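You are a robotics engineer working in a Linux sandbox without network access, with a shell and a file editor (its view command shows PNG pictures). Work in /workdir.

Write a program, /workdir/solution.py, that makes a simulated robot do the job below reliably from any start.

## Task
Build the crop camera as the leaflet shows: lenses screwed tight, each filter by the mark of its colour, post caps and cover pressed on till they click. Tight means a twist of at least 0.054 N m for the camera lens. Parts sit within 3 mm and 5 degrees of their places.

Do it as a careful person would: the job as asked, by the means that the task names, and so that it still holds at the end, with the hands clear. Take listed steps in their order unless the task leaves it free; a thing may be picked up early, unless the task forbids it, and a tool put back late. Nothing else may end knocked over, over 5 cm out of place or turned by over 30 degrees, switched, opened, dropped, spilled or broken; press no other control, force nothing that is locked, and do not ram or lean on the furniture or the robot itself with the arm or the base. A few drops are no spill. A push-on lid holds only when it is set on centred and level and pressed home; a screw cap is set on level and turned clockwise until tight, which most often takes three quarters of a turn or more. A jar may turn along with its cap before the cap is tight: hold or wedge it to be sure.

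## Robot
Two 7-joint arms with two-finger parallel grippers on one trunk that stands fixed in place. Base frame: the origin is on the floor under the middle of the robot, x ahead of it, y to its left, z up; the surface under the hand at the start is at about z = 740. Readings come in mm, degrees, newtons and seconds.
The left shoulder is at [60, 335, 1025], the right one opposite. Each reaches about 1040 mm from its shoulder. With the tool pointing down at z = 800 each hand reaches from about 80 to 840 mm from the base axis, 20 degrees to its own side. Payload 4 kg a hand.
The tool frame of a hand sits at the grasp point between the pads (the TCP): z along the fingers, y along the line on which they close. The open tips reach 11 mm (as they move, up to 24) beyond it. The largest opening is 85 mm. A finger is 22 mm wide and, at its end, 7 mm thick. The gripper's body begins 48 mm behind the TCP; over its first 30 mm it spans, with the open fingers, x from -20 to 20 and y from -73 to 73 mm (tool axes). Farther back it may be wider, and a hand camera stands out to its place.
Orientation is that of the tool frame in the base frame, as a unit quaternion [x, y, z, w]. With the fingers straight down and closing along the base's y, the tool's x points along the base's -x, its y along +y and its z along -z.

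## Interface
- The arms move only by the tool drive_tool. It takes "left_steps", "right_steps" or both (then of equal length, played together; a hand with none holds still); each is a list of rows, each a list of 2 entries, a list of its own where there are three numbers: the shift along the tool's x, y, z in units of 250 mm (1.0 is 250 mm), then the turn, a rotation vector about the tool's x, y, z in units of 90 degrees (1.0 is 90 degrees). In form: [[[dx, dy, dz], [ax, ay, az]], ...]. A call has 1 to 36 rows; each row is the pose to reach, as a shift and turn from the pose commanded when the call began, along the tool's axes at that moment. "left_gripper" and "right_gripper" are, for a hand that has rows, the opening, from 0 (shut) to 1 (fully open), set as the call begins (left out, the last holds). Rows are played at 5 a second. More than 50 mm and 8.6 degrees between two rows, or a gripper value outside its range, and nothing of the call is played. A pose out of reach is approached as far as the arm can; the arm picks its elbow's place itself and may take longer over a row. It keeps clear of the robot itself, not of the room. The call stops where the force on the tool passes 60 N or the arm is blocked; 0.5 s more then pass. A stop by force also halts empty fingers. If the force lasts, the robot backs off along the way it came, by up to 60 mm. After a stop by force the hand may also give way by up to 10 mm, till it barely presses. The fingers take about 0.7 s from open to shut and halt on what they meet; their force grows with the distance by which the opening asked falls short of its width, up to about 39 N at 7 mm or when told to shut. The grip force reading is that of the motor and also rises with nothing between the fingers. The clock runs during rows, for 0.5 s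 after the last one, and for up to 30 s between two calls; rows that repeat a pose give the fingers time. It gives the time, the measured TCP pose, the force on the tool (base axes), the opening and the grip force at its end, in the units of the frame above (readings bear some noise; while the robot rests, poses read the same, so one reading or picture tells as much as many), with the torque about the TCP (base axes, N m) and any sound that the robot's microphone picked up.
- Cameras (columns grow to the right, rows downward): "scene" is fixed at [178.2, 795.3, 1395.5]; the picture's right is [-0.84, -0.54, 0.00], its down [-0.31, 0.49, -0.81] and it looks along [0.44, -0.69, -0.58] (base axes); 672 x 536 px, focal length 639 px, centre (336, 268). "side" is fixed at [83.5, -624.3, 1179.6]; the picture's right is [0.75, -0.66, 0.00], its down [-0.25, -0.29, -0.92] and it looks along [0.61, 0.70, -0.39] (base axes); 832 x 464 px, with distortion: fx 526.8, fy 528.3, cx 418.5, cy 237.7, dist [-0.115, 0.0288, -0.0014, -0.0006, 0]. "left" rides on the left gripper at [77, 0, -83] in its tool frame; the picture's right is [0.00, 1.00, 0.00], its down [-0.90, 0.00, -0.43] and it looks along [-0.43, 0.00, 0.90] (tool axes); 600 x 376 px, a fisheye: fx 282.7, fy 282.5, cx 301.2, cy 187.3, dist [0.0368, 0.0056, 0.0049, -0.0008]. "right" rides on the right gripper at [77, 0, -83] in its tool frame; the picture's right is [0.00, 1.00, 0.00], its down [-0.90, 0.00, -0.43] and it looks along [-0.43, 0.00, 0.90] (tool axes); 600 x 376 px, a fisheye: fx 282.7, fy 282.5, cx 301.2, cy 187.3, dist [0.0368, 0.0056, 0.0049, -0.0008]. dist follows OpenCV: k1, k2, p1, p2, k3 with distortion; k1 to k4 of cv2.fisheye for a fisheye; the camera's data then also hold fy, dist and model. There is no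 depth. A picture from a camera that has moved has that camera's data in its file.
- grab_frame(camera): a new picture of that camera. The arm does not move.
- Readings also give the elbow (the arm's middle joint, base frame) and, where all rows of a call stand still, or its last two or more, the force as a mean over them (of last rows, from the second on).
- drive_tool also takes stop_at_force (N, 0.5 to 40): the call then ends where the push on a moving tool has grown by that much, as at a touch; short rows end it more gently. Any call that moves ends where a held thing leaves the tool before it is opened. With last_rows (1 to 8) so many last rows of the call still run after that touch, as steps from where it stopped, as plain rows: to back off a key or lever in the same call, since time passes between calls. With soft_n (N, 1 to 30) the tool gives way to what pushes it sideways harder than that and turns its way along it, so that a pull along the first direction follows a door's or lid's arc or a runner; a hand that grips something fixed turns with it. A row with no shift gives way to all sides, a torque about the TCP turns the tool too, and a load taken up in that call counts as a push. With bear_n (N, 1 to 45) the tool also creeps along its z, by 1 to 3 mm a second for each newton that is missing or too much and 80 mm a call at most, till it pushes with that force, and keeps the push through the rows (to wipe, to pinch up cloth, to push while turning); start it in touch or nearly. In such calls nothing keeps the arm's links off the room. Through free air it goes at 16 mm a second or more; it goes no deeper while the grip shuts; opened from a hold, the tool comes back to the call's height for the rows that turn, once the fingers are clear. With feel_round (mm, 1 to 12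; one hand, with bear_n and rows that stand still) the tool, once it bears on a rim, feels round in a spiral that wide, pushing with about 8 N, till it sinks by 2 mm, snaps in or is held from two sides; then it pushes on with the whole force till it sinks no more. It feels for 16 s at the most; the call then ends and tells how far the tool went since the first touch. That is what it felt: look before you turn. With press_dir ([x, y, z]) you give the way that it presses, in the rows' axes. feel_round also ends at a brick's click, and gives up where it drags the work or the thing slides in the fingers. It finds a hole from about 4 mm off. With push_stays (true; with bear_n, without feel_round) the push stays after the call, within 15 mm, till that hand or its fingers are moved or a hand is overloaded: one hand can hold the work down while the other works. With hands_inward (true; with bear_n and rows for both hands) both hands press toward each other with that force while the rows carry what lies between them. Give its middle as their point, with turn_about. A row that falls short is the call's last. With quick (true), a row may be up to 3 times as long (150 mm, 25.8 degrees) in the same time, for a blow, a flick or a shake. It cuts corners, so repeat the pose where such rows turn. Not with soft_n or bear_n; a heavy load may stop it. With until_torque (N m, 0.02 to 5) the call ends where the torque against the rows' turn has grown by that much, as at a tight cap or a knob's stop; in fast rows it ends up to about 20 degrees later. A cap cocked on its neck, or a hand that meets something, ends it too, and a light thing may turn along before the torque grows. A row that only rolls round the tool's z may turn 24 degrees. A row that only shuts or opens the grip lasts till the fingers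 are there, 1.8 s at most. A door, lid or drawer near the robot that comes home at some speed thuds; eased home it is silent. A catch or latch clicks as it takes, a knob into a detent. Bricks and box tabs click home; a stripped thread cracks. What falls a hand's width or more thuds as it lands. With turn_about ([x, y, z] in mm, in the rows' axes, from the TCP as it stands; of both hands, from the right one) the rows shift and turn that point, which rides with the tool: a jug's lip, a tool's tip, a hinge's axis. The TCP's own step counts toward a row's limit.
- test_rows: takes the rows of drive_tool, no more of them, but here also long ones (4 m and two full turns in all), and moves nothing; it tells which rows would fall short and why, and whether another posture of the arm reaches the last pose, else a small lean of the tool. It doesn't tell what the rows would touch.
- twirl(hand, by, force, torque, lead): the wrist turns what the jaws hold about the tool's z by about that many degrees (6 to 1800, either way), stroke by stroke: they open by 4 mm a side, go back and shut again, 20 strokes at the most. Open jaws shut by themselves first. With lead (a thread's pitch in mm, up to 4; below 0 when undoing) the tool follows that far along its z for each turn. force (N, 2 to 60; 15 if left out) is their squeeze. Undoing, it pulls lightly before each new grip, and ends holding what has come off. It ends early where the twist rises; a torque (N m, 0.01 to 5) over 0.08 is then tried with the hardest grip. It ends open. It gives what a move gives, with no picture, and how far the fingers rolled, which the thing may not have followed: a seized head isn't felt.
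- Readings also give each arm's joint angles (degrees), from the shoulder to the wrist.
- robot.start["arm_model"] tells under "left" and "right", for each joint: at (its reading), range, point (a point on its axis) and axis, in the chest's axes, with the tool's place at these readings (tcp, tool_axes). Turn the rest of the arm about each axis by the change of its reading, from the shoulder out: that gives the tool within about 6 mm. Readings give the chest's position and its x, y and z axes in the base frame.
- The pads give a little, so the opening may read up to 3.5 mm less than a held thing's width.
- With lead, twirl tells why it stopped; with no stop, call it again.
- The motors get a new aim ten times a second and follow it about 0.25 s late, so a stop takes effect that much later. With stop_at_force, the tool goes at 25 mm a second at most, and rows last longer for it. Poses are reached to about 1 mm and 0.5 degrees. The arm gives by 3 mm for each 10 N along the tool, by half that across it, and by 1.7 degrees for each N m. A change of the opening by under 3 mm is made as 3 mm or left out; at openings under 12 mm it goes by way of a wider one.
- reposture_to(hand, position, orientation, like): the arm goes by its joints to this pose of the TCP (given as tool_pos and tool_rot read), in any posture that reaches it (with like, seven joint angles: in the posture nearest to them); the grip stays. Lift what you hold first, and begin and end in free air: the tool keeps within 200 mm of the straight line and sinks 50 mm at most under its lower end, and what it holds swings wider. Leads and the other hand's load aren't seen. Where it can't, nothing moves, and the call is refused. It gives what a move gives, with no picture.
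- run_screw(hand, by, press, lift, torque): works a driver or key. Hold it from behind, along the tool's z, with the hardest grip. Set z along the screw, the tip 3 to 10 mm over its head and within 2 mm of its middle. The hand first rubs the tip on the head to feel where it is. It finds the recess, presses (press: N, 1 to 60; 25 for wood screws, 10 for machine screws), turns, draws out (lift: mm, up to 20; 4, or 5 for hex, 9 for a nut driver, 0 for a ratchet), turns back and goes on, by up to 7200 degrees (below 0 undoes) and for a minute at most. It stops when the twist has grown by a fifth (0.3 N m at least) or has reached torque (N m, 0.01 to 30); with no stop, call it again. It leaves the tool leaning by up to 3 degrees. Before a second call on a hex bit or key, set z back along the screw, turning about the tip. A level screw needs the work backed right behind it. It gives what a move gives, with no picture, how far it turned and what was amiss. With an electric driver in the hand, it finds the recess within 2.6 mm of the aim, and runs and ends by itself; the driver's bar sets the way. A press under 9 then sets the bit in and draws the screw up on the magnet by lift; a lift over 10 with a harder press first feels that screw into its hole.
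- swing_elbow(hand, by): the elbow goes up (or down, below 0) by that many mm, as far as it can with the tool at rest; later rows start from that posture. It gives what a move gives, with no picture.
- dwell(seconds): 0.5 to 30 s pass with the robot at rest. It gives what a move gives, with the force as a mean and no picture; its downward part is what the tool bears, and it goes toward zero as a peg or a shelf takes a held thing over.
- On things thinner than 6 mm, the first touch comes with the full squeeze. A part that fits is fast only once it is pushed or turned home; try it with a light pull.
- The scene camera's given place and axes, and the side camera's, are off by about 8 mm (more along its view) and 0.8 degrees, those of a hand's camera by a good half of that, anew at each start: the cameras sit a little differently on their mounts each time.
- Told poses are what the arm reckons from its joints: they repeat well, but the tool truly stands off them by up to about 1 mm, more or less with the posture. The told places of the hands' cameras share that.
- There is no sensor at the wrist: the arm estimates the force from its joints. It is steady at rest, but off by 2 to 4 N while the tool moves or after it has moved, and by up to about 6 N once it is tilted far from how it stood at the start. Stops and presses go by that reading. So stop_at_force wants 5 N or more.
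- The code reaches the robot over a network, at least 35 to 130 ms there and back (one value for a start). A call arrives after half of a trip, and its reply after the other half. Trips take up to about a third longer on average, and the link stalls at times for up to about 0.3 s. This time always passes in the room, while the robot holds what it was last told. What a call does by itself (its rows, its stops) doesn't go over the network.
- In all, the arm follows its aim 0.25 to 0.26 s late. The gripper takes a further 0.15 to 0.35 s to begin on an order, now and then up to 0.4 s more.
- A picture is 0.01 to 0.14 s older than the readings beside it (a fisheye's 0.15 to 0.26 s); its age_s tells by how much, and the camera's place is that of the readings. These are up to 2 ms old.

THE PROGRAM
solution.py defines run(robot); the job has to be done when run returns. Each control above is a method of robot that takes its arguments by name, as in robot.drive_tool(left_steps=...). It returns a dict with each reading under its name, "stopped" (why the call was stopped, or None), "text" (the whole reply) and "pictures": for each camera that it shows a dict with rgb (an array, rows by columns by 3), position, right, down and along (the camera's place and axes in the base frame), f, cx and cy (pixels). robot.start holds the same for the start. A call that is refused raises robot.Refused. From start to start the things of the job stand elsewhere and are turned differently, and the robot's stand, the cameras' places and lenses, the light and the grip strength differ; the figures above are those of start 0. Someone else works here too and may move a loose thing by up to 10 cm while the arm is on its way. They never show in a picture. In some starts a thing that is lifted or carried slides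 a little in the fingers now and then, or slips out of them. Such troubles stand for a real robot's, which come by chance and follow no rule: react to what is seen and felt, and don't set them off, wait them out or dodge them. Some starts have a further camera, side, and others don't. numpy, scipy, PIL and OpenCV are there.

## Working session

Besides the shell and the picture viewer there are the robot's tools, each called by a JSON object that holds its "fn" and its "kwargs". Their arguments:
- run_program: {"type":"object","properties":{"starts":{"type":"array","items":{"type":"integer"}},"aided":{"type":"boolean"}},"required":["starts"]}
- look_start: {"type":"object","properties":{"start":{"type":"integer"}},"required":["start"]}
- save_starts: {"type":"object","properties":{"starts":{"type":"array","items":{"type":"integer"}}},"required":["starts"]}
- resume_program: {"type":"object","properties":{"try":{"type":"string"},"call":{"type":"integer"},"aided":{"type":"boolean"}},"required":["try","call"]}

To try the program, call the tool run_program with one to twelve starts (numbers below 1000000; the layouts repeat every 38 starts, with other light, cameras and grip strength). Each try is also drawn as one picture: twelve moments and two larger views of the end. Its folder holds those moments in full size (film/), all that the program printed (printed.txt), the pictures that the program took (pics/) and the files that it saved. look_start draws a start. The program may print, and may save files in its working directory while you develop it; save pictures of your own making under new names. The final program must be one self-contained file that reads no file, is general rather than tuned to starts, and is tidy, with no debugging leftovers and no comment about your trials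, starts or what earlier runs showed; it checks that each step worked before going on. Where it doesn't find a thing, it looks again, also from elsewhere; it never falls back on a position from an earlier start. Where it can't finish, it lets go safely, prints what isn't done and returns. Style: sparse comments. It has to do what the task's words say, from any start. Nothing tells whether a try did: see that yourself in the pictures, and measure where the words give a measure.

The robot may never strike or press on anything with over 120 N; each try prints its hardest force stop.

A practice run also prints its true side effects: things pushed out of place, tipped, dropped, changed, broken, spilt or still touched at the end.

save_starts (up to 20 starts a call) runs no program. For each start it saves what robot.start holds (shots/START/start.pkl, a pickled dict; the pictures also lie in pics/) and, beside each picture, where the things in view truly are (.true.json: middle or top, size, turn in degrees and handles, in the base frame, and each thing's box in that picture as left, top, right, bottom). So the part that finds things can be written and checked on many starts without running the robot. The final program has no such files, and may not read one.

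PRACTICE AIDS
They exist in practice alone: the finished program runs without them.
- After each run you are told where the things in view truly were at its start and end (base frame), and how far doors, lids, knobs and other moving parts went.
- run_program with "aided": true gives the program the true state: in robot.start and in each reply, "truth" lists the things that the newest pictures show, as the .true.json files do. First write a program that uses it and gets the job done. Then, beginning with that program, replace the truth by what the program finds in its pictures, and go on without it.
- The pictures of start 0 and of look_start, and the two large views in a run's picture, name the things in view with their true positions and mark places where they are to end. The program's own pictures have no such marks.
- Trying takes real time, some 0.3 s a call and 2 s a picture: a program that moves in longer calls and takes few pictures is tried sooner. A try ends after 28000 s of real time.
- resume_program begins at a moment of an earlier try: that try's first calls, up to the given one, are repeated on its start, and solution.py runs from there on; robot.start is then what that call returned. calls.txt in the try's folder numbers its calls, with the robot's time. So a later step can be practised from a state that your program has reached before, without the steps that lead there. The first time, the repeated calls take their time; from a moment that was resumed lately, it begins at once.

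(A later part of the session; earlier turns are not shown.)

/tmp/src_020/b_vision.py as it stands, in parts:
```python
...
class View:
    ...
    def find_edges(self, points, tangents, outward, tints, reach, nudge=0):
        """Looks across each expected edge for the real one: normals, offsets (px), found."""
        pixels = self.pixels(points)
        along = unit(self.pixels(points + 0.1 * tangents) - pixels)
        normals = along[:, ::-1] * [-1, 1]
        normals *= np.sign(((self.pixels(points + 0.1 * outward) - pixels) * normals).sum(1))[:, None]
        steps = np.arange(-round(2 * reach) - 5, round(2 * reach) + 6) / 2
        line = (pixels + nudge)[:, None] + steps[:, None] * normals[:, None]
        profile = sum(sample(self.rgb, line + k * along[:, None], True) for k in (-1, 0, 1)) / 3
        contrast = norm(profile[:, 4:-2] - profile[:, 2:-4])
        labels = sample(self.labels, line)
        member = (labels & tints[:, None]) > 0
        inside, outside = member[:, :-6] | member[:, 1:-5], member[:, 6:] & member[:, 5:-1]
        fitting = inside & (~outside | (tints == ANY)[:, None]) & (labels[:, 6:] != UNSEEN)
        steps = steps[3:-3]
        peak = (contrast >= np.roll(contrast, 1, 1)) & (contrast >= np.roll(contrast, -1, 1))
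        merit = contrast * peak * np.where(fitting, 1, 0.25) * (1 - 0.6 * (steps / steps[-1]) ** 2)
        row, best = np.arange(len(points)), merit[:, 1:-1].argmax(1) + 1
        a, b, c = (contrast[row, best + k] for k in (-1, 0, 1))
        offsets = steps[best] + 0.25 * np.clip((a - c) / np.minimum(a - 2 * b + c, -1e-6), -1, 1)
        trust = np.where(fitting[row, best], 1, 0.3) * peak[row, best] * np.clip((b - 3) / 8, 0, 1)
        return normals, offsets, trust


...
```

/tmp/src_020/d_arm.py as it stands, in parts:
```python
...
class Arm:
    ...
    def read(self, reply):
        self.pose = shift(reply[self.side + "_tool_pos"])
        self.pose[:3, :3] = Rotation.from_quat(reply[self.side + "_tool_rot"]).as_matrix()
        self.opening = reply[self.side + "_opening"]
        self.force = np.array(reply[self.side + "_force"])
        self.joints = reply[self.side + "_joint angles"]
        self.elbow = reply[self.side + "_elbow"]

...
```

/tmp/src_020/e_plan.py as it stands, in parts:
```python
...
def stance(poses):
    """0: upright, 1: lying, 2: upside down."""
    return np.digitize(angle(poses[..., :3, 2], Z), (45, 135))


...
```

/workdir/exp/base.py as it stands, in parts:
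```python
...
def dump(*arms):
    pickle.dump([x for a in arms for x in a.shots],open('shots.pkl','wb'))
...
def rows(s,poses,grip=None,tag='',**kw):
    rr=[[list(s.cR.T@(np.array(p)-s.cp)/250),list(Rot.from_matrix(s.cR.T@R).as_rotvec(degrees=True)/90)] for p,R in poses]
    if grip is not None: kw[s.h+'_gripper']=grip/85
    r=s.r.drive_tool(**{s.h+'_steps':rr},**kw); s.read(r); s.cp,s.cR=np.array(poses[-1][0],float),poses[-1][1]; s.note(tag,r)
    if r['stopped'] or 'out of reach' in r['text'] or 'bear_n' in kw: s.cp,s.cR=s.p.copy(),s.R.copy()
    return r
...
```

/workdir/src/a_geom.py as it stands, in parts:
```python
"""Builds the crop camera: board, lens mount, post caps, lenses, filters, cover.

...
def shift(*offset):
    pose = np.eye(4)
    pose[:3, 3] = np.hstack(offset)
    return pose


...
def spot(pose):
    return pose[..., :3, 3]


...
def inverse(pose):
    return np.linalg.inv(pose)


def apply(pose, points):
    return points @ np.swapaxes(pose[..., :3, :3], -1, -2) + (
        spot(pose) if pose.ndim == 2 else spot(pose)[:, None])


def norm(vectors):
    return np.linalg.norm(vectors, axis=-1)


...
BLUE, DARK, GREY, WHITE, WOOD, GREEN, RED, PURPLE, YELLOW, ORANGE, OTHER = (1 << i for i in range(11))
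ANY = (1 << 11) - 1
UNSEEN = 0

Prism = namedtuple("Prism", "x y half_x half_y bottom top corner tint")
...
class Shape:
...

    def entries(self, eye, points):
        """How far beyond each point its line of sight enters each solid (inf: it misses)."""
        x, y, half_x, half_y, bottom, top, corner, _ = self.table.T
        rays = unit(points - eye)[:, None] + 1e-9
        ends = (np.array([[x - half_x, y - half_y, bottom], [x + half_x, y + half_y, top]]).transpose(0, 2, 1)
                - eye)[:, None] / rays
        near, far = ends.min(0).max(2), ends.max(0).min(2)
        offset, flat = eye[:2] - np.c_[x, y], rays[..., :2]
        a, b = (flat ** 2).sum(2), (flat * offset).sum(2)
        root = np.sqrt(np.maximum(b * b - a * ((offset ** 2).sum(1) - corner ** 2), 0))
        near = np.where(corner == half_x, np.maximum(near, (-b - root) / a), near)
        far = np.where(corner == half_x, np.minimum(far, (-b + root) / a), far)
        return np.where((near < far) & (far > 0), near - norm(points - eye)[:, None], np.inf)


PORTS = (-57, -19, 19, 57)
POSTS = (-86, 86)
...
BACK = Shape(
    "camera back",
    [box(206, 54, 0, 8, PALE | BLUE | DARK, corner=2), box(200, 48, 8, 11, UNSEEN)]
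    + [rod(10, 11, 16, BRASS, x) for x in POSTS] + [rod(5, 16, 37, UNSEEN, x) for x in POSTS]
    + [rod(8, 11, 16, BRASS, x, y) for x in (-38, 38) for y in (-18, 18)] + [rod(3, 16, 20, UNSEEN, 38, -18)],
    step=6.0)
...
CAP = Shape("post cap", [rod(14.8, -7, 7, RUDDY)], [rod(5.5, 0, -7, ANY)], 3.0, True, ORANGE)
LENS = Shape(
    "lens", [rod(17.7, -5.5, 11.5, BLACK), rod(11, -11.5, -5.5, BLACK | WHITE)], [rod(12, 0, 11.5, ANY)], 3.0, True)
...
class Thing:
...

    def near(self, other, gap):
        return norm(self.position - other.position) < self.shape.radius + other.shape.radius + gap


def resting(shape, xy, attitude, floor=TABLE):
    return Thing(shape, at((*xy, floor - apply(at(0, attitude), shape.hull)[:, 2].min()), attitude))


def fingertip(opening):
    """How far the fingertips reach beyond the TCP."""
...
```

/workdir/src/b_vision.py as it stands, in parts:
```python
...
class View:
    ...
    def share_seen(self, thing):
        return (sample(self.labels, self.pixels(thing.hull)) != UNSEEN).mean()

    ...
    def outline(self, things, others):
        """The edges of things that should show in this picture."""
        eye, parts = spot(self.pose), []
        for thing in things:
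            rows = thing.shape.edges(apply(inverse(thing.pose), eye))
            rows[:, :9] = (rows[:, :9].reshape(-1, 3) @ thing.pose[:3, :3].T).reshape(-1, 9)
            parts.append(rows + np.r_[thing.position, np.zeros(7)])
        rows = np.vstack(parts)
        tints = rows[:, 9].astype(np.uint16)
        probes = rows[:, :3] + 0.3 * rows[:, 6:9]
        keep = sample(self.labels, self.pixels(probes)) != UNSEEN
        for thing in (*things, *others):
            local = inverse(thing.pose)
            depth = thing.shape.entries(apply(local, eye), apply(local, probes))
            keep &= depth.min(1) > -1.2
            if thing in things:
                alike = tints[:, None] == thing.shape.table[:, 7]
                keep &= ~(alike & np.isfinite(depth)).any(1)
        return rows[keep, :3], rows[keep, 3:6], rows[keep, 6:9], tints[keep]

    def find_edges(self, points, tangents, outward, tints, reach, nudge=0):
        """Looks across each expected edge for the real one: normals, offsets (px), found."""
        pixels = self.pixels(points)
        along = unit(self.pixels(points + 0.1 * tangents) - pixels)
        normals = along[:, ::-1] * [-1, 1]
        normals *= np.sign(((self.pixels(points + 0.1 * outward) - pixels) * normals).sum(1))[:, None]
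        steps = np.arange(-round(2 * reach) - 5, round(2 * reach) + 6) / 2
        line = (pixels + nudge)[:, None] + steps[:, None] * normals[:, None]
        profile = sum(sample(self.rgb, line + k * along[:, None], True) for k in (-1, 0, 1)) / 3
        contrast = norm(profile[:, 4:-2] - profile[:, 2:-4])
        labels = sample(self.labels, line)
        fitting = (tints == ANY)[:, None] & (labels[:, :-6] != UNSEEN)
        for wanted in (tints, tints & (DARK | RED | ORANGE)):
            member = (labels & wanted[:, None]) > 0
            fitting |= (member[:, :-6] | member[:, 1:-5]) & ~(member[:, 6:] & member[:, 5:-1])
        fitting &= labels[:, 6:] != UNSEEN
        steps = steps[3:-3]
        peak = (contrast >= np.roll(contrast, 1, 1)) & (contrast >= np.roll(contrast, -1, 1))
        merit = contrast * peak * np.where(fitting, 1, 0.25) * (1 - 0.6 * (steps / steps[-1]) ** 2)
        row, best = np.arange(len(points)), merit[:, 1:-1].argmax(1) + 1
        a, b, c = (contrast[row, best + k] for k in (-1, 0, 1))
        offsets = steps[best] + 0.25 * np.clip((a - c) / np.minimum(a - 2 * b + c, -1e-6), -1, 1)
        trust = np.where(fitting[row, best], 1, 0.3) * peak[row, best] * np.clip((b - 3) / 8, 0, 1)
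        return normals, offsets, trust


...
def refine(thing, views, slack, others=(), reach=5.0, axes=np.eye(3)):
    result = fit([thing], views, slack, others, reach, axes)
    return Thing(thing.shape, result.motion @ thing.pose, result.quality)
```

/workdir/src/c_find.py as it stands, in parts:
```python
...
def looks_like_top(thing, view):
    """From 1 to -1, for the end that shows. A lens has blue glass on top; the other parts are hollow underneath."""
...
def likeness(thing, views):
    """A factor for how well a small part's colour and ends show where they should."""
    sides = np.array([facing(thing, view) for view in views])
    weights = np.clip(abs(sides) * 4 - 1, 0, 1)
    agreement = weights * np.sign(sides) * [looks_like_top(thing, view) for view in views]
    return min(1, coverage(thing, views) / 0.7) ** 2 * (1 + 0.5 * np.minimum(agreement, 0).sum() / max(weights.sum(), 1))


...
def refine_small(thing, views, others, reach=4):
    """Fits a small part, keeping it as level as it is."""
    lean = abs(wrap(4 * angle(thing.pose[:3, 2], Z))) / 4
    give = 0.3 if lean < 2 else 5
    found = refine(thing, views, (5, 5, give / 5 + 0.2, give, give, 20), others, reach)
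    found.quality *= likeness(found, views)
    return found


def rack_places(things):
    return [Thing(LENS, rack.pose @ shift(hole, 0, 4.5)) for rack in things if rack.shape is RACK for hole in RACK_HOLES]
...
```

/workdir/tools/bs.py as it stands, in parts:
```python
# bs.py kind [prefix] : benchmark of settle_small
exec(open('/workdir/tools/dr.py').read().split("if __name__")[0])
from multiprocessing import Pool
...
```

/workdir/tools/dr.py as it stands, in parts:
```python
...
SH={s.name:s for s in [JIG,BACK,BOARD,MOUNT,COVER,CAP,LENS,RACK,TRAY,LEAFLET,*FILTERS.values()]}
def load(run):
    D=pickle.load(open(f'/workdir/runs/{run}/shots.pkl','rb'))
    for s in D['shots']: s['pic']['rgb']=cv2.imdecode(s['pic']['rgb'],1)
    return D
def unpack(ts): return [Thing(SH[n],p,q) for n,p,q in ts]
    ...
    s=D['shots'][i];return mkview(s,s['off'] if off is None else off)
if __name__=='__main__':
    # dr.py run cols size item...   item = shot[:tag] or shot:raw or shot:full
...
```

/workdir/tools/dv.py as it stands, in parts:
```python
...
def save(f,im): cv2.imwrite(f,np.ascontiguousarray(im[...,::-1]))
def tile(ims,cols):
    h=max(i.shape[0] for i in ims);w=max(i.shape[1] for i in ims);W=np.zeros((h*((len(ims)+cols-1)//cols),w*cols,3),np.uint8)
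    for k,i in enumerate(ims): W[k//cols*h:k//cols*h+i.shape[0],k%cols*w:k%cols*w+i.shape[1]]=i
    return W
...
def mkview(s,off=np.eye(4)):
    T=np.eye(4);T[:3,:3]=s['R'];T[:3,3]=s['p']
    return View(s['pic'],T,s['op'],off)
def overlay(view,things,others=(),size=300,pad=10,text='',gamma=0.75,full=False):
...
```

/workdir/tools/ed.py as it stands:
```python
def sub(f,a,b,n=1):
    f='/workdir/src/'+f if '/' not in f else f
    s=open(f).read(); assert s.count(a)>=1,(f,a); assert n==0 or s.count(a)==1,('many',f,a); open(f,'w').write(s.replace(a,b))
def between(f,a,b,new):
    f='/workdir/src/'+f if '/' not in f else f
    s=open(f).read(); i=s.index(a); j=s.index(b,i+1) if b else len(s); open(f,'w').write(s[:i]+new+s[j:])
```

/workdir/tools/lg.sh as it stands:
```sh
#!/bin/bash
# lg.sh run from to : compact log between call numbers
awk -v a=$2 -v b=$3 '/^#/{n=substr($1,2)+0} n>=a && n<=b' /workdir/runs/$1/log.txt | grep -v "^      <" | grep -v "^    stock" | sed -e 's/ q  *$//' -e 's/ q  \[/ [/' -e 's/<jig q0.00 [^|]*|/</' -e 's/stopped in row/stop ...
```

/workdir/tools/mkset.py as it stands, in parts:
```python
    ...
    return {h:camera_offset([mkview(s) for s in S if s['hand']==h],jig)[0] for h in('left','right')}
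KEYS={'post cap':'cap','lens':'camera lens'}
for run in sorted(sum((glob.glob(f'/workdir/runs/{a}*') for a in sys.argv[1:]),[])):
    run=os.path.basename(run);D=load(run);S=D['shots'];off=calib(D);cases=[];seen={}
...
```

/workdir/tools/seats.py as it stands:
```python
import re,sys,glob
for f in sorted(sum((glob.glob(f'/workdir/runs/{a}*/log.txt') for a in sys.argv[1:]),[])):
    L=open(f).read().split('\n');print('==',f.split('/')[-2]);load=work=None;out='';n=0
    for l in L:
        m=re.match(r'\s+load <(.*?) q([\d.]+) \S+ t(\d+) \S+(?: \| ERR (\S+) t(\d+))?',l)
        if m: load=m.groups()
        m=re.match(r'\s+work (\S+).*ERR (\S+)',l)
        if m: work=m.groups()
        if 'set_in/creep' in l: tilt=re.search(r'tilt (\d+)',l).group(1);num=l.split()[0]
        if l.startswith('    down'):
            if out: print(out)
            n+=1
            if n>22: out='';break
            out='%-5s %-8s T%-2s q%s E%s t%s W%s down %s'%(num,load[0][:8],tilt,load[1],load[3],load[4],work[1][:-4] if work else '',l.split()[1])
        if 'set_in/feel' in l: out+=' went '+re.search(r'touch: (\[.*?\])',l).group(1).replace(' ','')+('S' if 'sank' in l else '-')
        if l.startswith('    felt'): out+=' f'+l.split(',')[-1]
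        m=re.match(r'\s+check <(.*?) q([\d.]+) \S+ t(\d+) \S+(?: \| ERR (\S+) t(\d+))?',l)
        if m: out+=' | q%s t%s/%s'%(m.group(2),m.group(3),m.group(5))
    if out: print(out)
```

```bash
cd /workdir; grep -h "set_in/feel" runs/0{18,19,20}*/log.txt | sed -e 's/.*op [0-9.]* *//' -e 's/[-0-9.]\+/N/g' | sort | uniq -c; tools/lg.sh 020_start22 186 200 330; python3 tools/seats.py 018 019 020 | grep went | grep -v "^#[0-9]* *lens " | sed -e 's/ W[-0-9.,]*//g' -e 's/  */ /g' | cut -c1-130 | head -50
```

```text
     29 ['the left tool went since the first touch: [N, N, N]', 'stopped in row N (left hand): it sank and bears again, or is held from two sides']
    139 ['the left tool went since the first touch: [N, N, N]']
     45 ['the right tool went since the first touch: [N, N, N]', 'stopped in row N (right hand): it sank and bears again, or is held from two sides']
     47 ['the right tool went since the first touch: [N, N, N]']
#186 334s r pick/move 2 [552.6,-165.0,790.2 yaw -125 tilt 35 roll -0] F 2,-1,1 op 27.6   
#187 336s r pick/creep 8 [553.1,-165.0,768.2 yaw -125 tilt 35 roll -0] F 1,-1,1 op 27.6   
#188 337s r pick/grip 1 [552.8,-164.5,768.3 yaw -125 tilt 35 roll 0] F 1,-1,1 op 17.9   
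#189 339s r attempt/pick 7 [552.7,-164.6,806.3 yaw -125 tilt 35 roll 0] F 1,-2,-1 op 17.9   
    load <lens q0.44 542.6,-179.2,787.8 t90 y-125 | ERR 0.6,0.8,0.8 t90 y162> change -0.86,0.12,0.05 S47
    goal 3.02 [613.0,151.5,803.3 yaw -80 tilt 55 roll 0] 
#191 343s r line_up/travel 16 [612.9,152.3,827.9 yaw -81 tilt 55 roll -0] F 1,3,-1 op 17.9 q 2,78,-56,59,-1,45,86 e1116  
    load <lens q0.37 609.8,170.7,810.1 t0 y-146 | ERR -0.2,-0.3,2.1 t2 y-80> change 0.11,-0.10,0.20 S48
    work 0.51 289 < ERR -0.1,0.0,0.0 t0 y-90> 
    work 0.41 217 < ERR -0.3,-0.1,0.0 t0 y-90> 
#193 345s r line_up/move 4 [613.1,150.2,812.2 yaw -80 tilt 55 roll 0] F 1,3,0 op 17.9   
    load <lens q0.37 610.0,168.7,794.3 t0 y10 | ERR -0.0,-0.3,1.3 t2 y-80> change -0.08,0.03,0.13 S49
    work 0.50 288 < ERR 0.3,-0.4,0.0 t0 y-90> 
    work 0.40 214 < ERR 0.2,-0.4,0.0 t0 y-90> 
#195 347s r line_up/move 3 [613.3,150.3,810.1 yaw -80 tilt 55 roll 0] F 1,3,0 op 17.9   
#196 349s r set_in/creep 7 [613.2,150.1,804.8 yaw -80 tilt 55 roll 0] F 1,3,0 op 17.9   ['stop 7: force']
    down 1.37 
#197 350s r set_in/creep 4 [613.5,150.1,804.5 yaw -80 tilt 55 roll 0] F -1,1,7 op 17.9   
    down 1.07 
#198 367s r set_in/feel 3 [612.2,150.4,804.3 yaw -83 tilt 56 roll 1] F 3,3,7 op 17.9   ['the right tool went since the first touch: [-1.4, 0.4, -0.2]']
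    felt -1.15,0.33,0.87 
#199 368s r set_in/move 4 [609.1,150.5,821.6 yaw -84 tilt 55 roll 1] F 3,4,-6 op 17.9   
    goal 2.77 [613.4,150.1,803.4 yaw -80 tilt 55 roll -0] 
#200 370s r line_up/travel 4 [610.4,150.4,821.9 yaw -84 tilt 55 roll 1] F 2,3,-6 op 17.9 q -1,77,-56,66,-1,36,85 e1121  
#376 green fi T0 q0.74 E0.2,0.1,0.2 t0 down 7.04 went [-3.3,-0.2,0.1]S f-0.46 | q0.77 t1/0
#397 red filt T0 q0.71 E-0.3,1.1,0.0 t0 down 7.90 went [0.0,0.0,-8.6]S f-0.80 | q0.81 t1/0
#419 purple f T30 q0.55 E-0.3,-0.0,0.0 t0 down 7.31 went [-0.1,3.1,-0.3]- f-0.89 | q0.77 t1/0
#454 yellow f T0 q0.64 E-0.4,1.0,-0.0 t0 down 7.76 went [0.9,-0.1,-8.2]S f-0.64 | q0.81 t1/0
#360 green fi T0 q0.62 E-0.9,1.2,-0.7 t0 down 7.64 went [-1.2,-0.1,-8.2]S f-0.86 | q0.68 t2/0
#380 red filt T1 q0.65 E-0.7,-1.2,-0.5 t1 down 7.02 went [-0.6,-0.5,-8.2]S f-1.08 | q0.78 t2/0
#421 yellow f T0 q0.69 E-0.9,1.3,-0.7 t0 down 6.58 went [1.3,2.3,-0.1]S f-1.32 | q0.79 t1/0
#442 cover T22 q0.58 E-1.9,-0.9,-0.0 t5 down 19.41 went [0.3,-0.1,-21.4]S f-2.29 | q0.83 t0/0
#446 green fi T1 q0.64 E0.1,-0.9,-1.0 t1 down 7.70 went [-3.2,-2.2,-9.1]S f-1.20 | q0.77 t2/0
#466 red filt T0 q0.63 E-1.0,-1.2,-1.6 t1 down 7.35 went [-1.9,-0.8,-8.9]S f-1.45 | q0.81 t2/0
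#404 red filt T15 q0.61 E-0.3,-1.1,-1.5 t0 down 5.65 went [-0.2,0.4,-8.3]S f-2.15 | q0.59 t1/0
#425 purple f T8 q0.52 E-1.0,-0.4,-1.2 t0 down 6.74 went [-0.1,-0.2,-6.3]S f0.14 | q0.59 t7/11 | q0.71 t0/0
#454 yellow f T7 q0.62 E-0.9,-0.9,-1.5 t0 down 5.46 went [-2.7,-2.4,0.1]S f-1.44 | q0.71 t1/0
#487 purple f T0 q0.64 E-1.0,0.3,-0.8 t0 down 6.33 went [0.4,-1.6,-0.3]- f-1.77 | q0.72 t2/0
#536 green fi T35 q0.79 E-0.8,-1.9,-1.3 t1 down 10.27 went [0.1,0.4,-7.8]S f1.87 | q0.67 t1/0
#536 red filt T35 q0.65 E-0.3,-2.7,-0.4 t1 down 11.95 went [0.0,5.6,-9.2]S f2.55 | q0.76 t1/0
#536 purple f T35 q0.37 E-0.2,-0.7,0.2 t8 down 3.85 went [-2.8,0.5,-0.5]S f3.25 | q0.76 t1/0
#536 cover T35 q0.47 E-0.0,0.4,-0.6 t177 down 34.64 went [-1.0,-0.3,-0.9]- f33.44 
#536 cover T35 q0.23 E2.1,-0.6,-9.0 t173 down 33.44 went [-3.8,8.0,0.4]- f34.34 
#536 cover T35 q0.25 E1.9,-1.0,-8.5 t173 down 33.14 went [-3.3,9.9,0.9]- f34.24 
#536 post cap T35 q0.33 E0.1,0.7,-0.3 t87 down 7.41 went [0.0,5.2,-1.6]- f5.91 
#536 post cap T35 q0.32 E-0.4,0.9,-0.1 t89 down 7.05 went [-0.7,5.8,-1.2]S f5.75 
#536 post cap T35 q0.31 E0.0,0.7,-0.3 t89 down 7.13 went [-1.6,3.3,-0.9]S f6.03 
#536 purple f T35 q0.69 E0.3,1.0,-0.8 t1 down 9.84 went [0.0,-1.4,-7.3]S f2.14 | q0.63 t1/0
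#536 green fi T35 q0.50 E-0.2,-0.4,-0.3 t0 down 5.89 went [2.4,1.5,0.1]S f6.19 
#536 green fi T35 q0.30 E-0.5,-1.0,-0.7 t23 down 11.99 went [0.8,2.1,0.0]S f5.79 
#536 green fi T35 q0.31 E-0.8,-1.5,-0.8 t22 down 6.16 went [-2.1,-1.6,0.0]S f5.96 
#536 green fi T35 q0.62 E0.5,0.7,0.9 t0 down 11.75 went [0.7,-1.6,-8.3]S f3.45 | q0.64 t1/0
#536 post cap T35 q0.43 E1.2,-1.7,1.4 t1 down 8.87 went [-0.5,-3.6,-8.2]S f0.67 | q0.66 t0/0
#536 green fi T35 q0.49 E-0.7,-3.4,-3.0 t0 down 7.86 went [-2.6,-1.2,-9.3]S f-1.24 | q0.70 t0/0
#536 red filt T35 q0.30 E-0.0,-5.8,-8.3 t180 down 2.93 went [0.3,4.3,-0.3]- f2.93 
#536 red filt T35 q0.25 E-0.1,-6.6,-9.6 t180 down 2.73 went [0.7,4.3,-0.5]- f2.53 
#536 red filt T35 q0.27 E0.2,-5.9,-9.3 t180 down 2.53 went [3.4,-0.5,0.2]- f2.53 
#536 purple f T35 q0.19 E0.8,-0.6,0.3 t180 down 11.79 went [3.7,1.9,-0.4]- f11.39 
#536 red filt T35 q0.72 E-0.7,1.1,0.9 t1 down 3.15 went [-0.7,3.1,0.3]S f3.35 | q0.80 t1/0
#536 purple f T35 q0.70 E1.0,-0.7,-1.7 t1 down 8.92 went [0.7,-0.2,-0.5]- f0.62 | q0.74 t1/0
#536 purple f T35 q0.54 E-0.1,0.5,-1.0 t0 down 13.28 went [0.4,3.9,-4.0]- f9.08 
#536 purple f T35 q0.27 E-0.1,1.7,-1.4 t11 down 2.28 went [-0.5,-1.8,-0.5]S f1.58 | q0.74 t1/0
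#536 post cap T35 q0.45 E-0.3,0.2,-2.2 t1 down 5.45 went [-1.3,3.2,-8.0]S f-2.65 | q0.58 t1/0
#185 post cap T0 q0.16 E0.9,0.5,-1.0 t0 down 7.36 went [-7.0,9.8,-9.3]S f-1.94 | q0.19 t2/90 | q0.03 t0/90 | q0.17 t0/90
#259 post cap T0 q0.14 E-1.0,-0.1,-0.1 t1 down 7.94 went [-2.1,10.5,-7.2]S f0.54 | q0.14 t1/90 | q0.13 t1/90 | q0.13 t0/90
#520 post cap T15 q0.22 E-0.4,3.4,0.6 t90 down 8.88 went [5.0,-5.0,-9.3]S f-0.32 | q0.25 t2/92 | q0.24 t2/92 | q0.26 t0/92
#436 red filt T0 q0.73 E-0.7,0.4,-1.3 t1 down 6.54 went [-2.6,-1.0,-0.4]S f-2.06 | q0.74 t2/0
#459 purple f T8 q0.62 E-0.0,0.3,-0.2 t0 down 7.30 went [-0.2,-0.9,-8.2]S f-0.90 | q0.71 t2/0
#544 cover T8 q0.75 E0.4,-0.5,0.9 t0 down 7.56 went [-0.9,0.7,-0.9]- f6.46 
#607 purple f T9 q0.13 E-0.0,-0.0,0.7 t0 down 9.20 went [-0.5,-3.1,-8.9]S f-0.00 | q0.70 t1/0
#890 yellow f T68 q0.11 E-0.1,-0.4,1.0 t0 down 9.37 went [3.5,-1.2,-9.1]S f0.17 | q0.75 t1/0
#116 post cap T0 q0.14 E6.9,-5.9,-46.2 t3 down 4.83 went [0.2,0.7,-0.1]- f4.73 
#126 post cap T0 q0.13 E7.2,-5.7,-46.7 t3 down 4.73 went [1.3,0.8,0.2]- f5.03 
#136 post cap T0 q0.13 E7.0,-4.9,-46.1 t3 down 4.63 went [-3.1,-6.7,-5.4]S f-0.57 | q0.13 t1/180 | q0.12 t1/180 | q0.06 t1/180
```

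```bash
cd /workdir; cat > tools/mkchk.py <<'EOF'
exec(open('/workdir/tools/dr.py').read().split("if __name__")[0])
out=[]
KEY={"board": "board", "lens mount": "mount", "cover": "cover", "post cap": "cap", "lens": "camera lens"}
for run in sorted(sum((glob.glob(f'/workdir/runs/{a}*') for a in sys.argv[1:]),[])):
    run=os.path.basename(run);D=load(run)
    for d in D['draws']:
        if d['tag']!='check': continue
        s=D['shots'][d['shot']];name,pose,q=d['things'][0];others=[o for o in d['others']]
        mine=min((o for o in others if o[0]==name),key=lambda o:norm(spot(o[1])-spot(pose)))
        others=[o for o in others if o is not mine]
        ts=[t for t in s['truth'] if KEY.get(name,'filter') in t['name']]
        out.append(dict(id='%s:S%d'%(run[1:].replace('_start','s'),d['shot']),shot=s,name=name,seat=mine[1],others=others,truth=ts,q=q))
pickle.dump(out,open('/workdir/exp/checks.pkl','wb'));print(len(out))
EOF
python3 tools/mkchk.py 018 019 020
cat > tools/bc.py <<'EOF'
exec(open('/workdir/tools/dr.py').read().split("if __name__")[0])
C=pickle.load(open('/workdir/exp/checks.pkl','rb'));R={}
for c in C:
    sh=SH[c['name']]
    if not sh.round: continue
    v=mkview(c['shot'],c['shot']['off']);others=unpack(c['others']);fr=[t for t in others if t.shape is BACK][0].pose
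    u,_,z=apply(inverse(fr),spot(c['seat']))
    for p in (POSTS if sh is CAP else PORTS):
        if p<u-2: continue
        part=Thing(sh,fr@shift(p,0,z))
        if v.share_seen(part)<0.9: continue
        t=min(c['truth'],key=lambda t:norm(part.position-t['centre']),default=None)
        there=t is not None and norm(part.position-t['centre'])<5.5 and t['tilt']<20
        if p>u+2 and there: continue
        f=refine(part,[v],(2,2,2,3,3,2),others,4);l=likeness(f,[v]);off=norm(f.position-part.position)
        R.setdefault((sh.name.split()[-1],there),[]).append((f.quality*l*(off<4),f.quality,l,off,looks_like_top(f,v),c['id'],p))
for k,L in sorted(R.items()):
    L.sort(reverse=not k[1]);print(k,len(L),np.percentile([x[0] for x in L],[0,10,50,90,100]).round(2));print('   ','; '.join('%.2f(q%.2f l%.2f d%.1f top%.1f) %s %d'%x for x in L[:6]))
EOF
export OMP_NUM_THREADS=1 OPENBLAS_NUM_THREADS=1; python3 tools/bc.py; sed -i 's/merit = contrast \* peak/merit = np.sqrt(contrast) * peak/; s/np.where(fitting, 1, 0.25) \* (1 - 0.6/np.where(fitting, 1, 0.45) * (1 - 0.5/' src/b_vision.py;  python3 tools/bc.py
```

```text
312
('cap', np.False_) 45 [0.   0.   0.   0.04 0.2 ]
    0.20(q0.21 l0.96 d2.8 top1.0) 19s13:S39 86; 0.15(q0.26 l0.58 d3.7 top1.0) 20s1:S170 86; 0.13(q0.18 l0.72 d1.8 top1.0) 19s19:S39 86; 0.07(q0.13 l0.51 d1.4 top1.0) 20s1:S87 -86; 0.04(q0.13 l0.29 d2.6 top1.0) 20s5:S30 86; 0.04(q0.09 l0.39 d2.2 top1.0) 20s2:S57 86
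('cap', True) 48 [0.44 0.66 0.78 0.84 0.86]
    0.44(q0.44 l1.00 d0.7 top1.0) 20s14:S30 -86; 0.62(q0.62 l1.00 d0.8 top1.0) 19s9:S51 86; 0.62(q0.62 l1.00 d0.2 top1.0) 20s16:S30 -86; 0.63(q0.63 l1.00 d0.4 top1.0) 20s1:S139 -86; 0.66(q0.66 l1.00 d0.5 top1.0) 20s2:S73 86; 0.66(q0.66 l1.00 d0.7 top1.0) 19s12:S65 86
('filter', np.False_) 118 [0.   0.   0.   0.   0.26]
    0.26(q0.26 l1.00 d1.8 top1.0) 19s12:S210 57; 0.24(q0.24 l1.00 d2.3 top1.0) 19s26:S179 57; 0.23(q0.23 l1.00 d1.4 top0.3) 19s12:S194 57; 0.21(q0.30 l0.69 d3.8 top1.0) 19s7:S195 -57; 0.14(q0.27 l0.53 d2.3 top-0.9) 19s7:S196 -57; 0.12(q0.31 l0.39 d3.7 top0.9) 19s19:S130 -19
('filter', True) 71 [0.38 0.66 0.76 0.82 0.85]
    0.38(q0.68 l0.55 d1.7 top1.0) 20s16:S83 -19; 0.56(q0.56 l1.00 d2.6 top1.0) 19s7:S210 -19; 0.57(q0.57 l1.00 d0.5 top1.0) 18s3:S87 19; 0.58(q0.58 l1.00 d1.2 top1.0) 20s10:S84 -57; 0.62(q0.62 l1.00 d1.4 top1.0) 18s3:S81 -19; 0.65(q0.65 l1.00 d2.0 top1.0) 19s9:S179 -19
('lens', np.False_) 136 [0.   0.04 0.07 0.11 0.37]
    0.37(q0.37 l1.00 d3.9 top1.0) 19s29:S144 19; 0.35(q0.35 l1.00 d2.5 top0.6) 19s7:S125 -19; 0.25(q0.32 l0.78 d3.4 top-1.0) 19s13:S103 57; 0.23(q0.23 l1.00 d3.2 top-1.0) 18s21:S46 19; 0.23(q0.27 l0.87 d1.6 top-1.0) 18s21:S46 -19; 0.21(q0.27 l0.78 d2.4 top-1.0) 20s8:S62 57
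('lens', True) 83 [0.08 0.21 0.34 0.5  0.57]
    0.08(q0.51 l0.16 d1.3 top-0.2) 18s21:S46 -57; 0.15(q0.15 l1.00 d3.1 top1.0) 20s10:S46 -57; 0.16(q0.16 l1.00 d2.7 top1.0) 20s20:S53 -19; 0.16(q0.16 l1.00 d2.4 top0.8) 19s13:S140 57; 0.17(q0.17 l1.00 d3.1 top1.0) 20s20:S54 -19; 0.18(q0.18 l1.00 d1.6 top1.0) 20s20:S52 -19
('cap', np.False_) 45 [0.   0.   0.   0.04 0.19]
    0.19(q0.20 l0.96 d2.3 top1.0) 19s13:S39 86; 0.15(q0.26 l0.58 d3.7 top1.0) 20s1:S170 86; 0.12(q0.18 l0.65 d1.3 top1.0) 19s19:S39 86; 0.07(q0.13 l0.51 d1.3 top1.0) 20s1:S87 -86; 0.04(q0.14 l0.29 d2.0 top1.0) 18s33:S30 86; 0.04(q0.13 l0.29 d2.5 top1.0) 20s5:S30 86
('cap', True) 48 [0.44 0.66 0.78 0.84 0.86]
    0.44(q0.44 l1.00 d0.7 top1.0) 20s14:S30 -86; 0.61(q0.61 l1.00 d0.3 top1.0) 20s16:S30 -86; 0.62(q0.62 l1.00 d0.8 top1.0) 19s9:S51 86; 0.63(q0.63 l1.00 d0.4 top1.0) 20s1:S139 -86; 0.66(q0.66 l1.00 d0.5 top1.0) 20s2:S73 86; 0.66(q0.66 l1.00 d0.7 top1.0) 19s12:S65 86
('filter', np.False_) 118 [0.   0.   0.   0.   0.26]
    0.26(q0.26 l1.00 d1.8 top1.0) 19s12:S210 57; 0.23(q0.23 l1.00 d2.3 top1.0) 19s26:S179 57; 0.22(q0.22 l1.00 d1.3 top0.4) 19s12:S194 57; 0.14(q0.27 l0.53 d2.4 top-0.9) 19s7:S196 -57; 0.14(q0.32 l0.43 d1.7 top1.0) 19s19:S130 -19; 0.12(q0.17 l0.69 d1.8 top0.6) 19s7:S195 -57
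('filter', True) 71 [0.38 0.67 0.76 0.83 0.85]
    0.38(q0.69 l0.55 d1.7 top1.0) 20s16:S83 -19; 0.57(q0.57 l1.00 d0.5 top1.0) 18s3:S87 19; 0.57(q0.57 l1.00 d2.7 top1.0) 19s7:S210 -19; 0.58(q0.58 l1.00 d1.2 top1.0) 20s10:S84 -57; 0.61(q0.61 l1.00 d1.4 top1.0) 18s3:S81 -19; 0.65(q0.65 l1.00 d0.7 top1.0) 19s13:S183 19
('lens', np.False_) 136 [0.   0.04 0.07 0.12 0.39]
    0.39(q0.39 l1.00 d4.0 top-1.0) 18s21:S46 57; 0.38(q0.38 l1.00 d3.9 top1.0) 19s29:S144 19; 0.35(q0.35 l1.00 d2.5 top0.6) 19s7:S125 -19; 0.26(q0.26 l1.00 d1.9 top-1.0) 18s21:S46 19; 0.23(q0.27 l0.87 d1.6 top-1.0) 18s21:S46 -19; 0.23(q0.31 l0.73 d3.3 top-1.0) 19s13:S103 57
('lens', True) 83 [0.08 0.23 0.35 0.51 0.58]
    0.08(q0.52 l0.16 d1.3 top-0.2) 18s21:S46 -57; 0.16(q0.16 l1.00 d3.2 top1.0) 20s10:S46 -57; 0.16(q0.16 l1.00 d2.8 top1.0) 20s20:S53 -19; 0.17(q0.17 l1.00 d3.0 top1.0) 20s20:S54 -19; 0.17(q0.17 l1.00 d1.5 top1.0) 20s20:S52 -19; 0.19(q0.55 l0.35 d0.8 top-0.7) 19s19:S113 57
```

```bash
cd /workdir; cat > /tmp/a.py <<'EOF'
exec(open('/workdir/tools/dr.py').read().split("if __name__")[0])
C={c['id']:c for c in pickle.load(open('/workdir/exp/checks.pkl','rb'))};ims=[]
for it in sys.argv[1:]:
    i,p=it.rsplit(':',1);c=C[i];sh=SH[c['name']]
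    v=mkview(c['shot'],c['shot']['off']);others=unpack(c['others']);fr=[t for t in others if t.shape is BACK][0].pose
    part=Thing(sh,fr@shift(float(p),0,apply(inverse(fr),spot(c['seat']))[2]))
    f=refine(part,[v],(2,2,2,3,3,2),others,4)
    ims.append(overlay(v,[f],others,200,pad=14,text='%s q%.2f'%(it,f.quality),gamma=0.6))
save('/workdir/v/a.png',tile(ims,6))
EOF
python3 /tmp/a.py 18s21:S46:-57 20s10:S46:-57 20s20:S52:-19 20s20:S53:-19 20s20:S54:-19 19s19:S113:57 19s13:S140:57 18s21:S46:57 19s29:S144:19 19s7:S125:-19 19s13:S103:57 20s16:S83:-19
```

```text
(no output)
```

View /workdir/v/a.png

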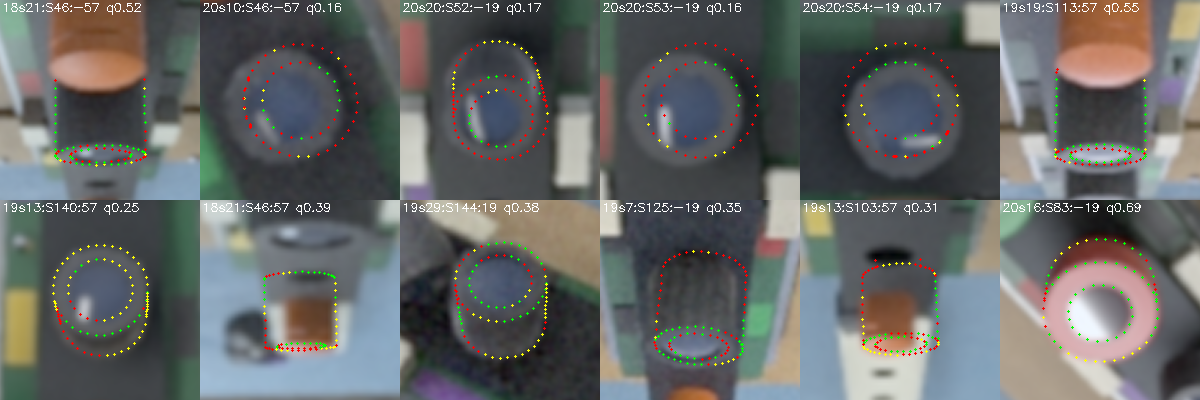

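```bash
cd /workdir; cat > /tmp/e.py <<'EOF'
exec(open('tools/ed.py').read())
between('b_vision.py','''        for thing in (*things, *others):''','''    def find_edges''','''        nearest, behind = np.full(len(rows), np.inf), np.zeros(len(rows), np.uint16)
        for thing in (*things, *others):
            local, own = inverse(thing.pose), np.uint16(thing.shape.table[:, 7])
            depth = thing.shape.entries(apply(local, eye), apply(local, probes))
            if thing in things:
                keep &= ~((tints[:, None] == own) & np.isfinite(depth)).any(1)
            behind = np.where(depth.min(1) < nearest, own[depth.argmin(1)], behind)
            nearest = np.minimum(nearest, depth.min(1))
        keep &= nearest > -1.2
        # Against something of the same colour, any edge has to do.
        return rows[keep, :3], rows[keep, 3:6], rows[keep, 6:9], np.where(tints & behind, ANY, tints)[keep]

''')
sub('b_vision.py','''        fitting = (tints == ANY)[:, None] & (labels[:, :-6] != UNSEEN)
        for wanted in (tints, tints & (DARK | RED | ORANGE)):
            member = (labels & wanted[:, None]) > 0
            fitting |= (member[:, :-6] | member[:, 1:-5]) & ~(member[:, 6:] & member[:, 5:-1])
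        fitting &= labels[:, 6:] != UNSEEN
''','''        member = (labels & tints[:, None]) > 0
        inside, outside = member[:, :-6] | member[:, 1:-5], member[:, 6:] & member[:, 5:-1]
        fitting = inside & (~outside | (tints == ANY)[:, None]) & (labels[:, 6:] != UNSEEN)
''')
EOF
python3 /tmp/e.py; export OMP_NUM_THREADS=1 OPENBLAS_NUM_THREADS=1; python3 tools/bc.py;  python3 tools/bs.py cap; python3 tools/bs.py lens; python3 tools/bs.py filter
```

```text
('cap', np.False_) 45 [0.   0.   0.   0.04 0.19]
    0.19(q0.20 l0.96 d2.1 top1.0) 19s13:S39 86; 0.11(q0.18 l0.65 d1.9 top1.0) 19s19:S39 86; 0.10(q0.22 l0.45 d3.3 top0.6) 20s1:S170 86; 0.07(q0.13 l0.51 d1.3 top1.0) 20s1:S87 -86; 0.04(q0.11 l0.39 d2.3 top1.0) 20s2:S57 86; 0.04(q0.14 l0.29 d2.5 top1.0) 20s5:S30 86
('cap', True) 48 [0.41 0.52 0.65 0.74 0.82]
    0.41(q0.41 l1.00 d0.7 top1.0) 20s14:S30 -86; 0.46(q0.46 l1.00 d0.3 top1.0) 19s29:S38 -86; 0.49(q0.49 l1.00 d0.3 top1.0) 20s1:S139 -86; 0.50(q0.50 l1.00 d0.5 top1.0) 20s20:S30 -86; 0.52(q0.52 l1.00 d0.3 top1.0) 20s33:S36 86; 0.53(q0.53 l1.00 d0.4 top1.0) 20s11:S34 -86
('filter', np.False_) 118 [0.   0.   0.   0.   0.26]
    0.26(q0.26 l1.00 d1.8 top1.0) 19s12:S210 57; 0.23(q0.23 l1.00 d2.3 top1.0) 19s26:S179 57; 0.22(q0.22 l1.00 d1.3 top0.4) 19s12:S194 57; 0.14(q0.32 l0.43 d1.7 top1.0) 19s19:S130 -19; 0.12(q0.17 l0.69 d1.8 top0.6) 19s7:S195 -57; 0.02(q0.26 l0.07 d1.9 top1.0) 19s12:S151 19
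('filter', True) 71 [0.38 0.67 0.77 0.83 0.85]
    0.38(q0.69 l0.55 d1.7 top1.0) 20s16:S83 -19; 0.57(q0.57 l1.00 d0.5 top1.0) 18s3:S87 19; 0.57(q0.57 l1.00 d2.7 top1.0) 19s7:S210 -19; 0.61(q0.61 l1.00 d1.4 top1.0) 18s3:S81 -19; 0.65(q0.65 l1.00 d0.7 top1.0) 19s13:S183 19; 0.65(q0.65 l1.00 d2.0 top1.0) 19s9:S179 -19
('lens', np.False_) 136 [0.   0.05 0.08 0.13 0.55]
    0.55(q0.55 l1.00 d3.8 top1.0) 19s29:S144 19; 0.41(q0.41 l1.00 d1.3 top0.7) 19s7:S125 -19; 0.40(q0.40 l1.00 d3.9 top-1.0) 18s21:S46 57; 0.34(q0.34 l1.00 d2.1 top-1.0) 18s21:S46 19; 0.27(q0.36 l0.75 d2.6 top-1.0) 19s13:S103 57; 0.24(q0.27 l0.90 d2.2 top-1.0) 19s7:S146 19
('lens', True) 83 [0.09 0.42 0.59 0.71 0.87]
    0.09(q0.54 l0.17 d1.9 top-0.3) 18s21:S46 -57; 0.16(q0.63 l0.25 d1.1 top-0.6) 19s19:S113 57; 0.19(q0.57 l0.34 d0.5 top-0.9) 20s10:S77 57; 0.29(q0.34 l0.84 d3.7 top0.1) 19s9:S154 57; 0.32(q0.40 l0.80 d1.1 top0.9) 18s4:S83 57; 0.38(q0.38 l1.00 d1.6 top0.7) 19s12:S91 -19
cap 224 cases, bad 5 29s
up 145 q pct [0.55 0.63 0.72 0.8  0.84] <.25: 0
lying 60 q pct [0.6  0.6  0.65 0.73 0.8 ] <.25: 0
down 14 q pct [0.76 0.76 0.78 0.82 0.86] <.25: 0
19s12:1 q0.00 t0/0 e6 n2 z747; 19s12:4 q0.53 t90/105 e9 n1 z756; 19s12:6 q0.62 t90/105 e9 n1 z756; 20s1:19 q0.51 t0/90 e1 n2 z747; 20s1:22 q0.37 t90/90 e10 n2 z747
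lens 446 cases, bad 8 95s
up 154 q pct [0.32 0.48 0.58 0.68 0.8 ] <.25: 0
lying 273 q pct [0.   0.32 0.41 0.55 0.66] <.25: 1
down 11 q pct [0.56 0.57 0.58 0.63 0.66] <.25: 0
18s4:19 q0.35 t90/90 e5 n1 z749; 19s12:48 q0.26 t90/0 e9 n2 z785; 19s17:22 q0.34 t90/90 e5 n2 z749; 19s29:7 q0.42 t90/90 e7 n2 z749; 19s29:9 q0.43 t90/90 e7 n2 z749; 19s7:41 q0.32 t90/73 e7 n2 z785; 20s14:11 q0.34 t89/90 e5 n1 z749; 20s14:13 q0.40 t90/0 e6 n2 z754
filter 342 cases, bad 3 38s
up 243 q pct [0.02 0.49 0.61 0.74 0.84] <.25: 2
lying 65 q pct [0.43 0.53 0.6  0.75 0.8 ] <.25: 0
down 31 q pct [0.55 0.63 0.7  0.76 0.84] <.25: 0
18s21:26 q0.27 t0/0 e6 n2 z746; 19s13:61 q0.29 t0/169 e6 n2 z761; 19s19:13 q0.18 t90/0 e6 n2 z746
```

```bash
cd /workdir; cat > /tmp/e.py <<'EOF'
exec(open('tools/ed.py').read())
sub('a_geom.py','''ANY = (1 << 11) - 1
UNSEEN = 0
''','''UNSEEN, ANY = 0, (1 << 11) - 1
# The tint of an outline against something of its own colour: any edge will do there.
MURKY = (1 << 12) - 1
''')
sub('b_vision.py','''        # Against something of the same colour, any edge has to do.
        return rows[keep, :3], rows[keep, 3:6], rows[keep, 6:9], np.where(tints & behind, ANY, tints)[keep]
''','''        tints[(tints & behind > 0) & (tints != ANY)] = MURKY
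        return rows[keep, :3], rows[keep, 3:6], rows[keep, 6:9], tints[keep]
''')
sub('b_vision.py',"(~outside | (tints == ANY)[:, None])","(~outside | (tints >= ANY)[:, None])")
EOF
python3 /tmp/e.py; export OMP_NUM_THREADS=1 OPENBLAS_NUM_THREADS=1; python3 tools/bc.py | grep -v "^  ";  python3 tools/bs.py lens; sed -i 's/merit = np.sqrt(contrast) \* peak/merit = contrast * peak/; s/np.where(fitting, 1, 0.45) \* (1 - 0.5/np.where(fitting, 1, 0.25) * (1 - 0.6/' src/b_vision.py; python3 tools/bc.py | grep -v "^  ";  python3 tools/bs.py lens
```

```text
('cap', np.False_) 45 [0.   0.   0.   0.04 0.19]
('cap', True) 48 [0.41 0.52 0.64 0.74 0.82]
('filter', np.False_) 118 [0.   0.   0.   0.   0.26]
('filter', True) 71 [0.38 0.67 0.77 0.83 0.85]
('lens', np.False_) 136 [0.   0.05 0.08 0.13 0.58]
('lens', True) 83 [0.09 0.41 0.59 0.71 0.87]
lens 446 cases, bad 11 92s
up 153 q pct [0.47 0.54 0.59 0.68 0.81] <.25: 0
lying 271 q pct [0.   0.35 0.42 0.54 0.66] <.25: 1
down 11 q pct [0.58 0.58 0.6  0.64 0.74] <.25: 0
18s4:19 q0.36 t90/90 e5 n1 z749; 19s12:48 q0.26 t90/0 e9 n2 z785; 19s17:22 q0.36 t90/90 e5 n2 z749; 19s29:7 q0.41 t90/90 e7 n2 z749; 19s29:9 q0.41 t90/90 e7 n2 z749; 19s7:23 q0.21 t90/0 e4 n2 z751; 19s7:41 q0.32 t90/73 e7 n2 z785; 20s14:11 q0.35 t94/90 e5 n1 z749; 20s14:13 q0.40 t90/0 e5 n2 z754; 20s14:14 q0.26 t90/90 e5 n2 z749; 20s14:20 q0.31 t90/90 e5 n2 z749
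('cap', np.False_) 45 [0.   0.   0.   0.04 0.22]
('cap', True) 48 [0.41 0.52 0.63 0.74 0.82]
('filter', np.False_) 118 [0.   0.   0.   0.   0.26]
('filter', True) 71 [0.38 0.66 0.77 0.82 0.85]
('lens', np.False_) 136 [0.   0.05 0.08 0.13 0.57]
('lens', True) 83 [0.09 0.4  0.59 0.71 0.87]
lens 446 cases, bad 9 93s
up 153 q pct [0.32 0.52 0.59 0.68 0.81] <.25: 0
lying 273 q pct [0.   0.32 0.41 0.54 0.66] <.25: 1
down 11 q pct [0.58 0.59 0.61 0.64 0.74] <.25: 0
18s4:19 q0.36 t90/90 e5 n1 z749; 19s12:48 q0.26 t90/0 e9 n2 z785; 19s17:22 q0.36 t90/90 e5 n2 z749; 19s29:7 q0.41 t90/90 e7 n2 z749; 19s29:9 q0.42 t90/90 e7 n2 z749; 19s7:20 q0.29 t90/0 e5 n1 z751; 20s14:11 q0.35 t94/90 e5 n1 z749; 20s14:13 q0.39 t90/0 e5 n2 z754; 20s14:20 q0.31 t90/90 e5 n2 z749
```

```bash
cd /workdir; cat > /tmp/e.py <<'EOF'
exec(open('tools/ed.py').read())
sub('b_vision.py','''        member = (labels & tints[:, None]) > 0
        inside, outside = member[:, :-6] | member[:, 1:-5], member[:, 6:] & member[:, 5:-1]
        fitting = inside & (~outside | (tints >= ANY)[:, None]) & (labels[:, 6:] != UNSEEN)
''','''        fitting = (tints >= ANY)[:, None] & (labels[:, :-6] != UNSEEN)
        for wanted in (tints, tints & (DARK | RED | ORANGE)):
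            member = (labels & wanted[:, None]) > 0
            fitting |= (member[:, :-6] | member[:, 1:-5]) & ~(member[:, 6:] & member[:, 5:-1])
        fitting &= labels[:, 6:] != UNSEEN
''')
sub('a_geom.py','''    def near(self, other, gap):
        return norm(self.position - other.position) < self.shape.radius + other.shape.radius + gap
''','''    def near(self, other, gap):
        return norm(self.position - other.position) < self.shape.radius + other.shape.radius + gap

    def overlap(self, others):
        """How deep this would reach into any of the others."""
        cloud = apply(self.pose, self.shape.cloud[::7])
        return max((other.shape.depths(apply(inverse(other.pose), cloud)).max()
                    for other in others if other is not self and self.near(other, 0)), default=0)
''')
sub('a_geom.py','''    def entries(self, eye, points):''','''    def depths(self, points):
        """How deep each point lies in each solid."""
        centres, halves, (bottom, top, corner) = self.table[:, :2], self.table[:, 2:4], self.table[:, 4:7].T
        beyond = abs(points[:, None, :2] - centres) - halves + corner[:, None]
        sideways = corner - norm(np.maximum(beyond, 0)) - np.minimum(beyond.max(2), 0)
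        return np.minimum(sideways, np.minimum(points[:, 2:] - bottom, top - points[:, 2:]))

    def entries(self, eye, points):''')
sub('c_find.py','''    found.quality *= likeness(found, views)
    return found
''','''    found.quality *= likeness(found, views)
    if found.shape is not LENS or stance(found.pose):
        found.quality *= np.clip((5.5 - found.overlap(others)) / 4, 0.4, 1)
    return found
''')
EOF
python3 /tmp/e.py; export OMP_NUM_THREADS=1 OPENBLAS_NUM_THREADS=1; python3 tools/bc.py | grep -v "^  ";  python3 tools/bs.py lens; python3 tools/bs.py cap; python3 tools/bs.py filter
```

```text
('cap', np.False_) 45 [0.   0.   0.   0.04 0.22]
('cap', True) 48 [0.44 0.66 0.78 0.84 0.86]
('filter', np.False_) 118 [0.   0.   0.   0.   0.26]
('filter', True) 71 [0.38 0.66 0.77 0.82 0.85]
('lens', np.False_) 136 [0.   0.05 0.08 0.13 0.57]
('lens', True) 83 [0.09 0.41 0.59 0.71 0.87]
lens 446 cases, bad 7 92s
up 152 q pct [0.47 0.54 0.6  0.69 0.81] <.25: 0
lying 276 q pct [0.   0.37 0.49 0.61 0.71] <.25: 1
down 11 q pct [0.6  0.61 0.65 0.69 0.78] <.25: 0
19s12:48 q0.10 t90/0 e9 n2 z785; 19s29:7 q0.42 t90/90 e7 n2 z749; 19s29:9 q0.45 t90/90 e6 n2 z749; 19s7:20 q0.27 t90/0 e4 n1 z751; 19s7:23 q0.22 t90/0 e4 n2 z751; 20s14:11 q0.36 t93/90 e5 n1 z749; 20s14:13 q0.39 t90/0 e5 n2 z754
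cap 224 cases, bad 5 29s
up 145 q pct [0.56 0.63 0.72 0.82 0.84] <.25: 0
lying 60 q pct [0.28 0.29 0.63 0.73 0.8 ] <.25: 0
down 14 q pct [0.77 0.77 0.79 0.82 0.86] <.25: 0
19s12:1 q0.00 t0/0 e6 n2 z747; 19s12:4 q0.23 t90/105 e9 n1 z756; 19s12:6 q0.28 t90/105 e9 n1 z756; 20s1:19 q0.50 t0/90 e1 n2 z747; 20s1:22 q0.36 t90/90 e10 n2 z747
filter 342 cases, bad 2 37s
up 243 q pct [0.02 0.36 0.6  0.74 0.84] <.25: 2
lying 65 q pct [0.45 0.53 0.6  0.75 0.79] <.25: 0
down 32 q pct [0.56 0.61 0.69 0.75 0.84] <.25: 0
18s21:26 q0.27 t90/0 e9 n2 z746; 19s19:13 q0.20 t90/0 e7 n2 z746
```

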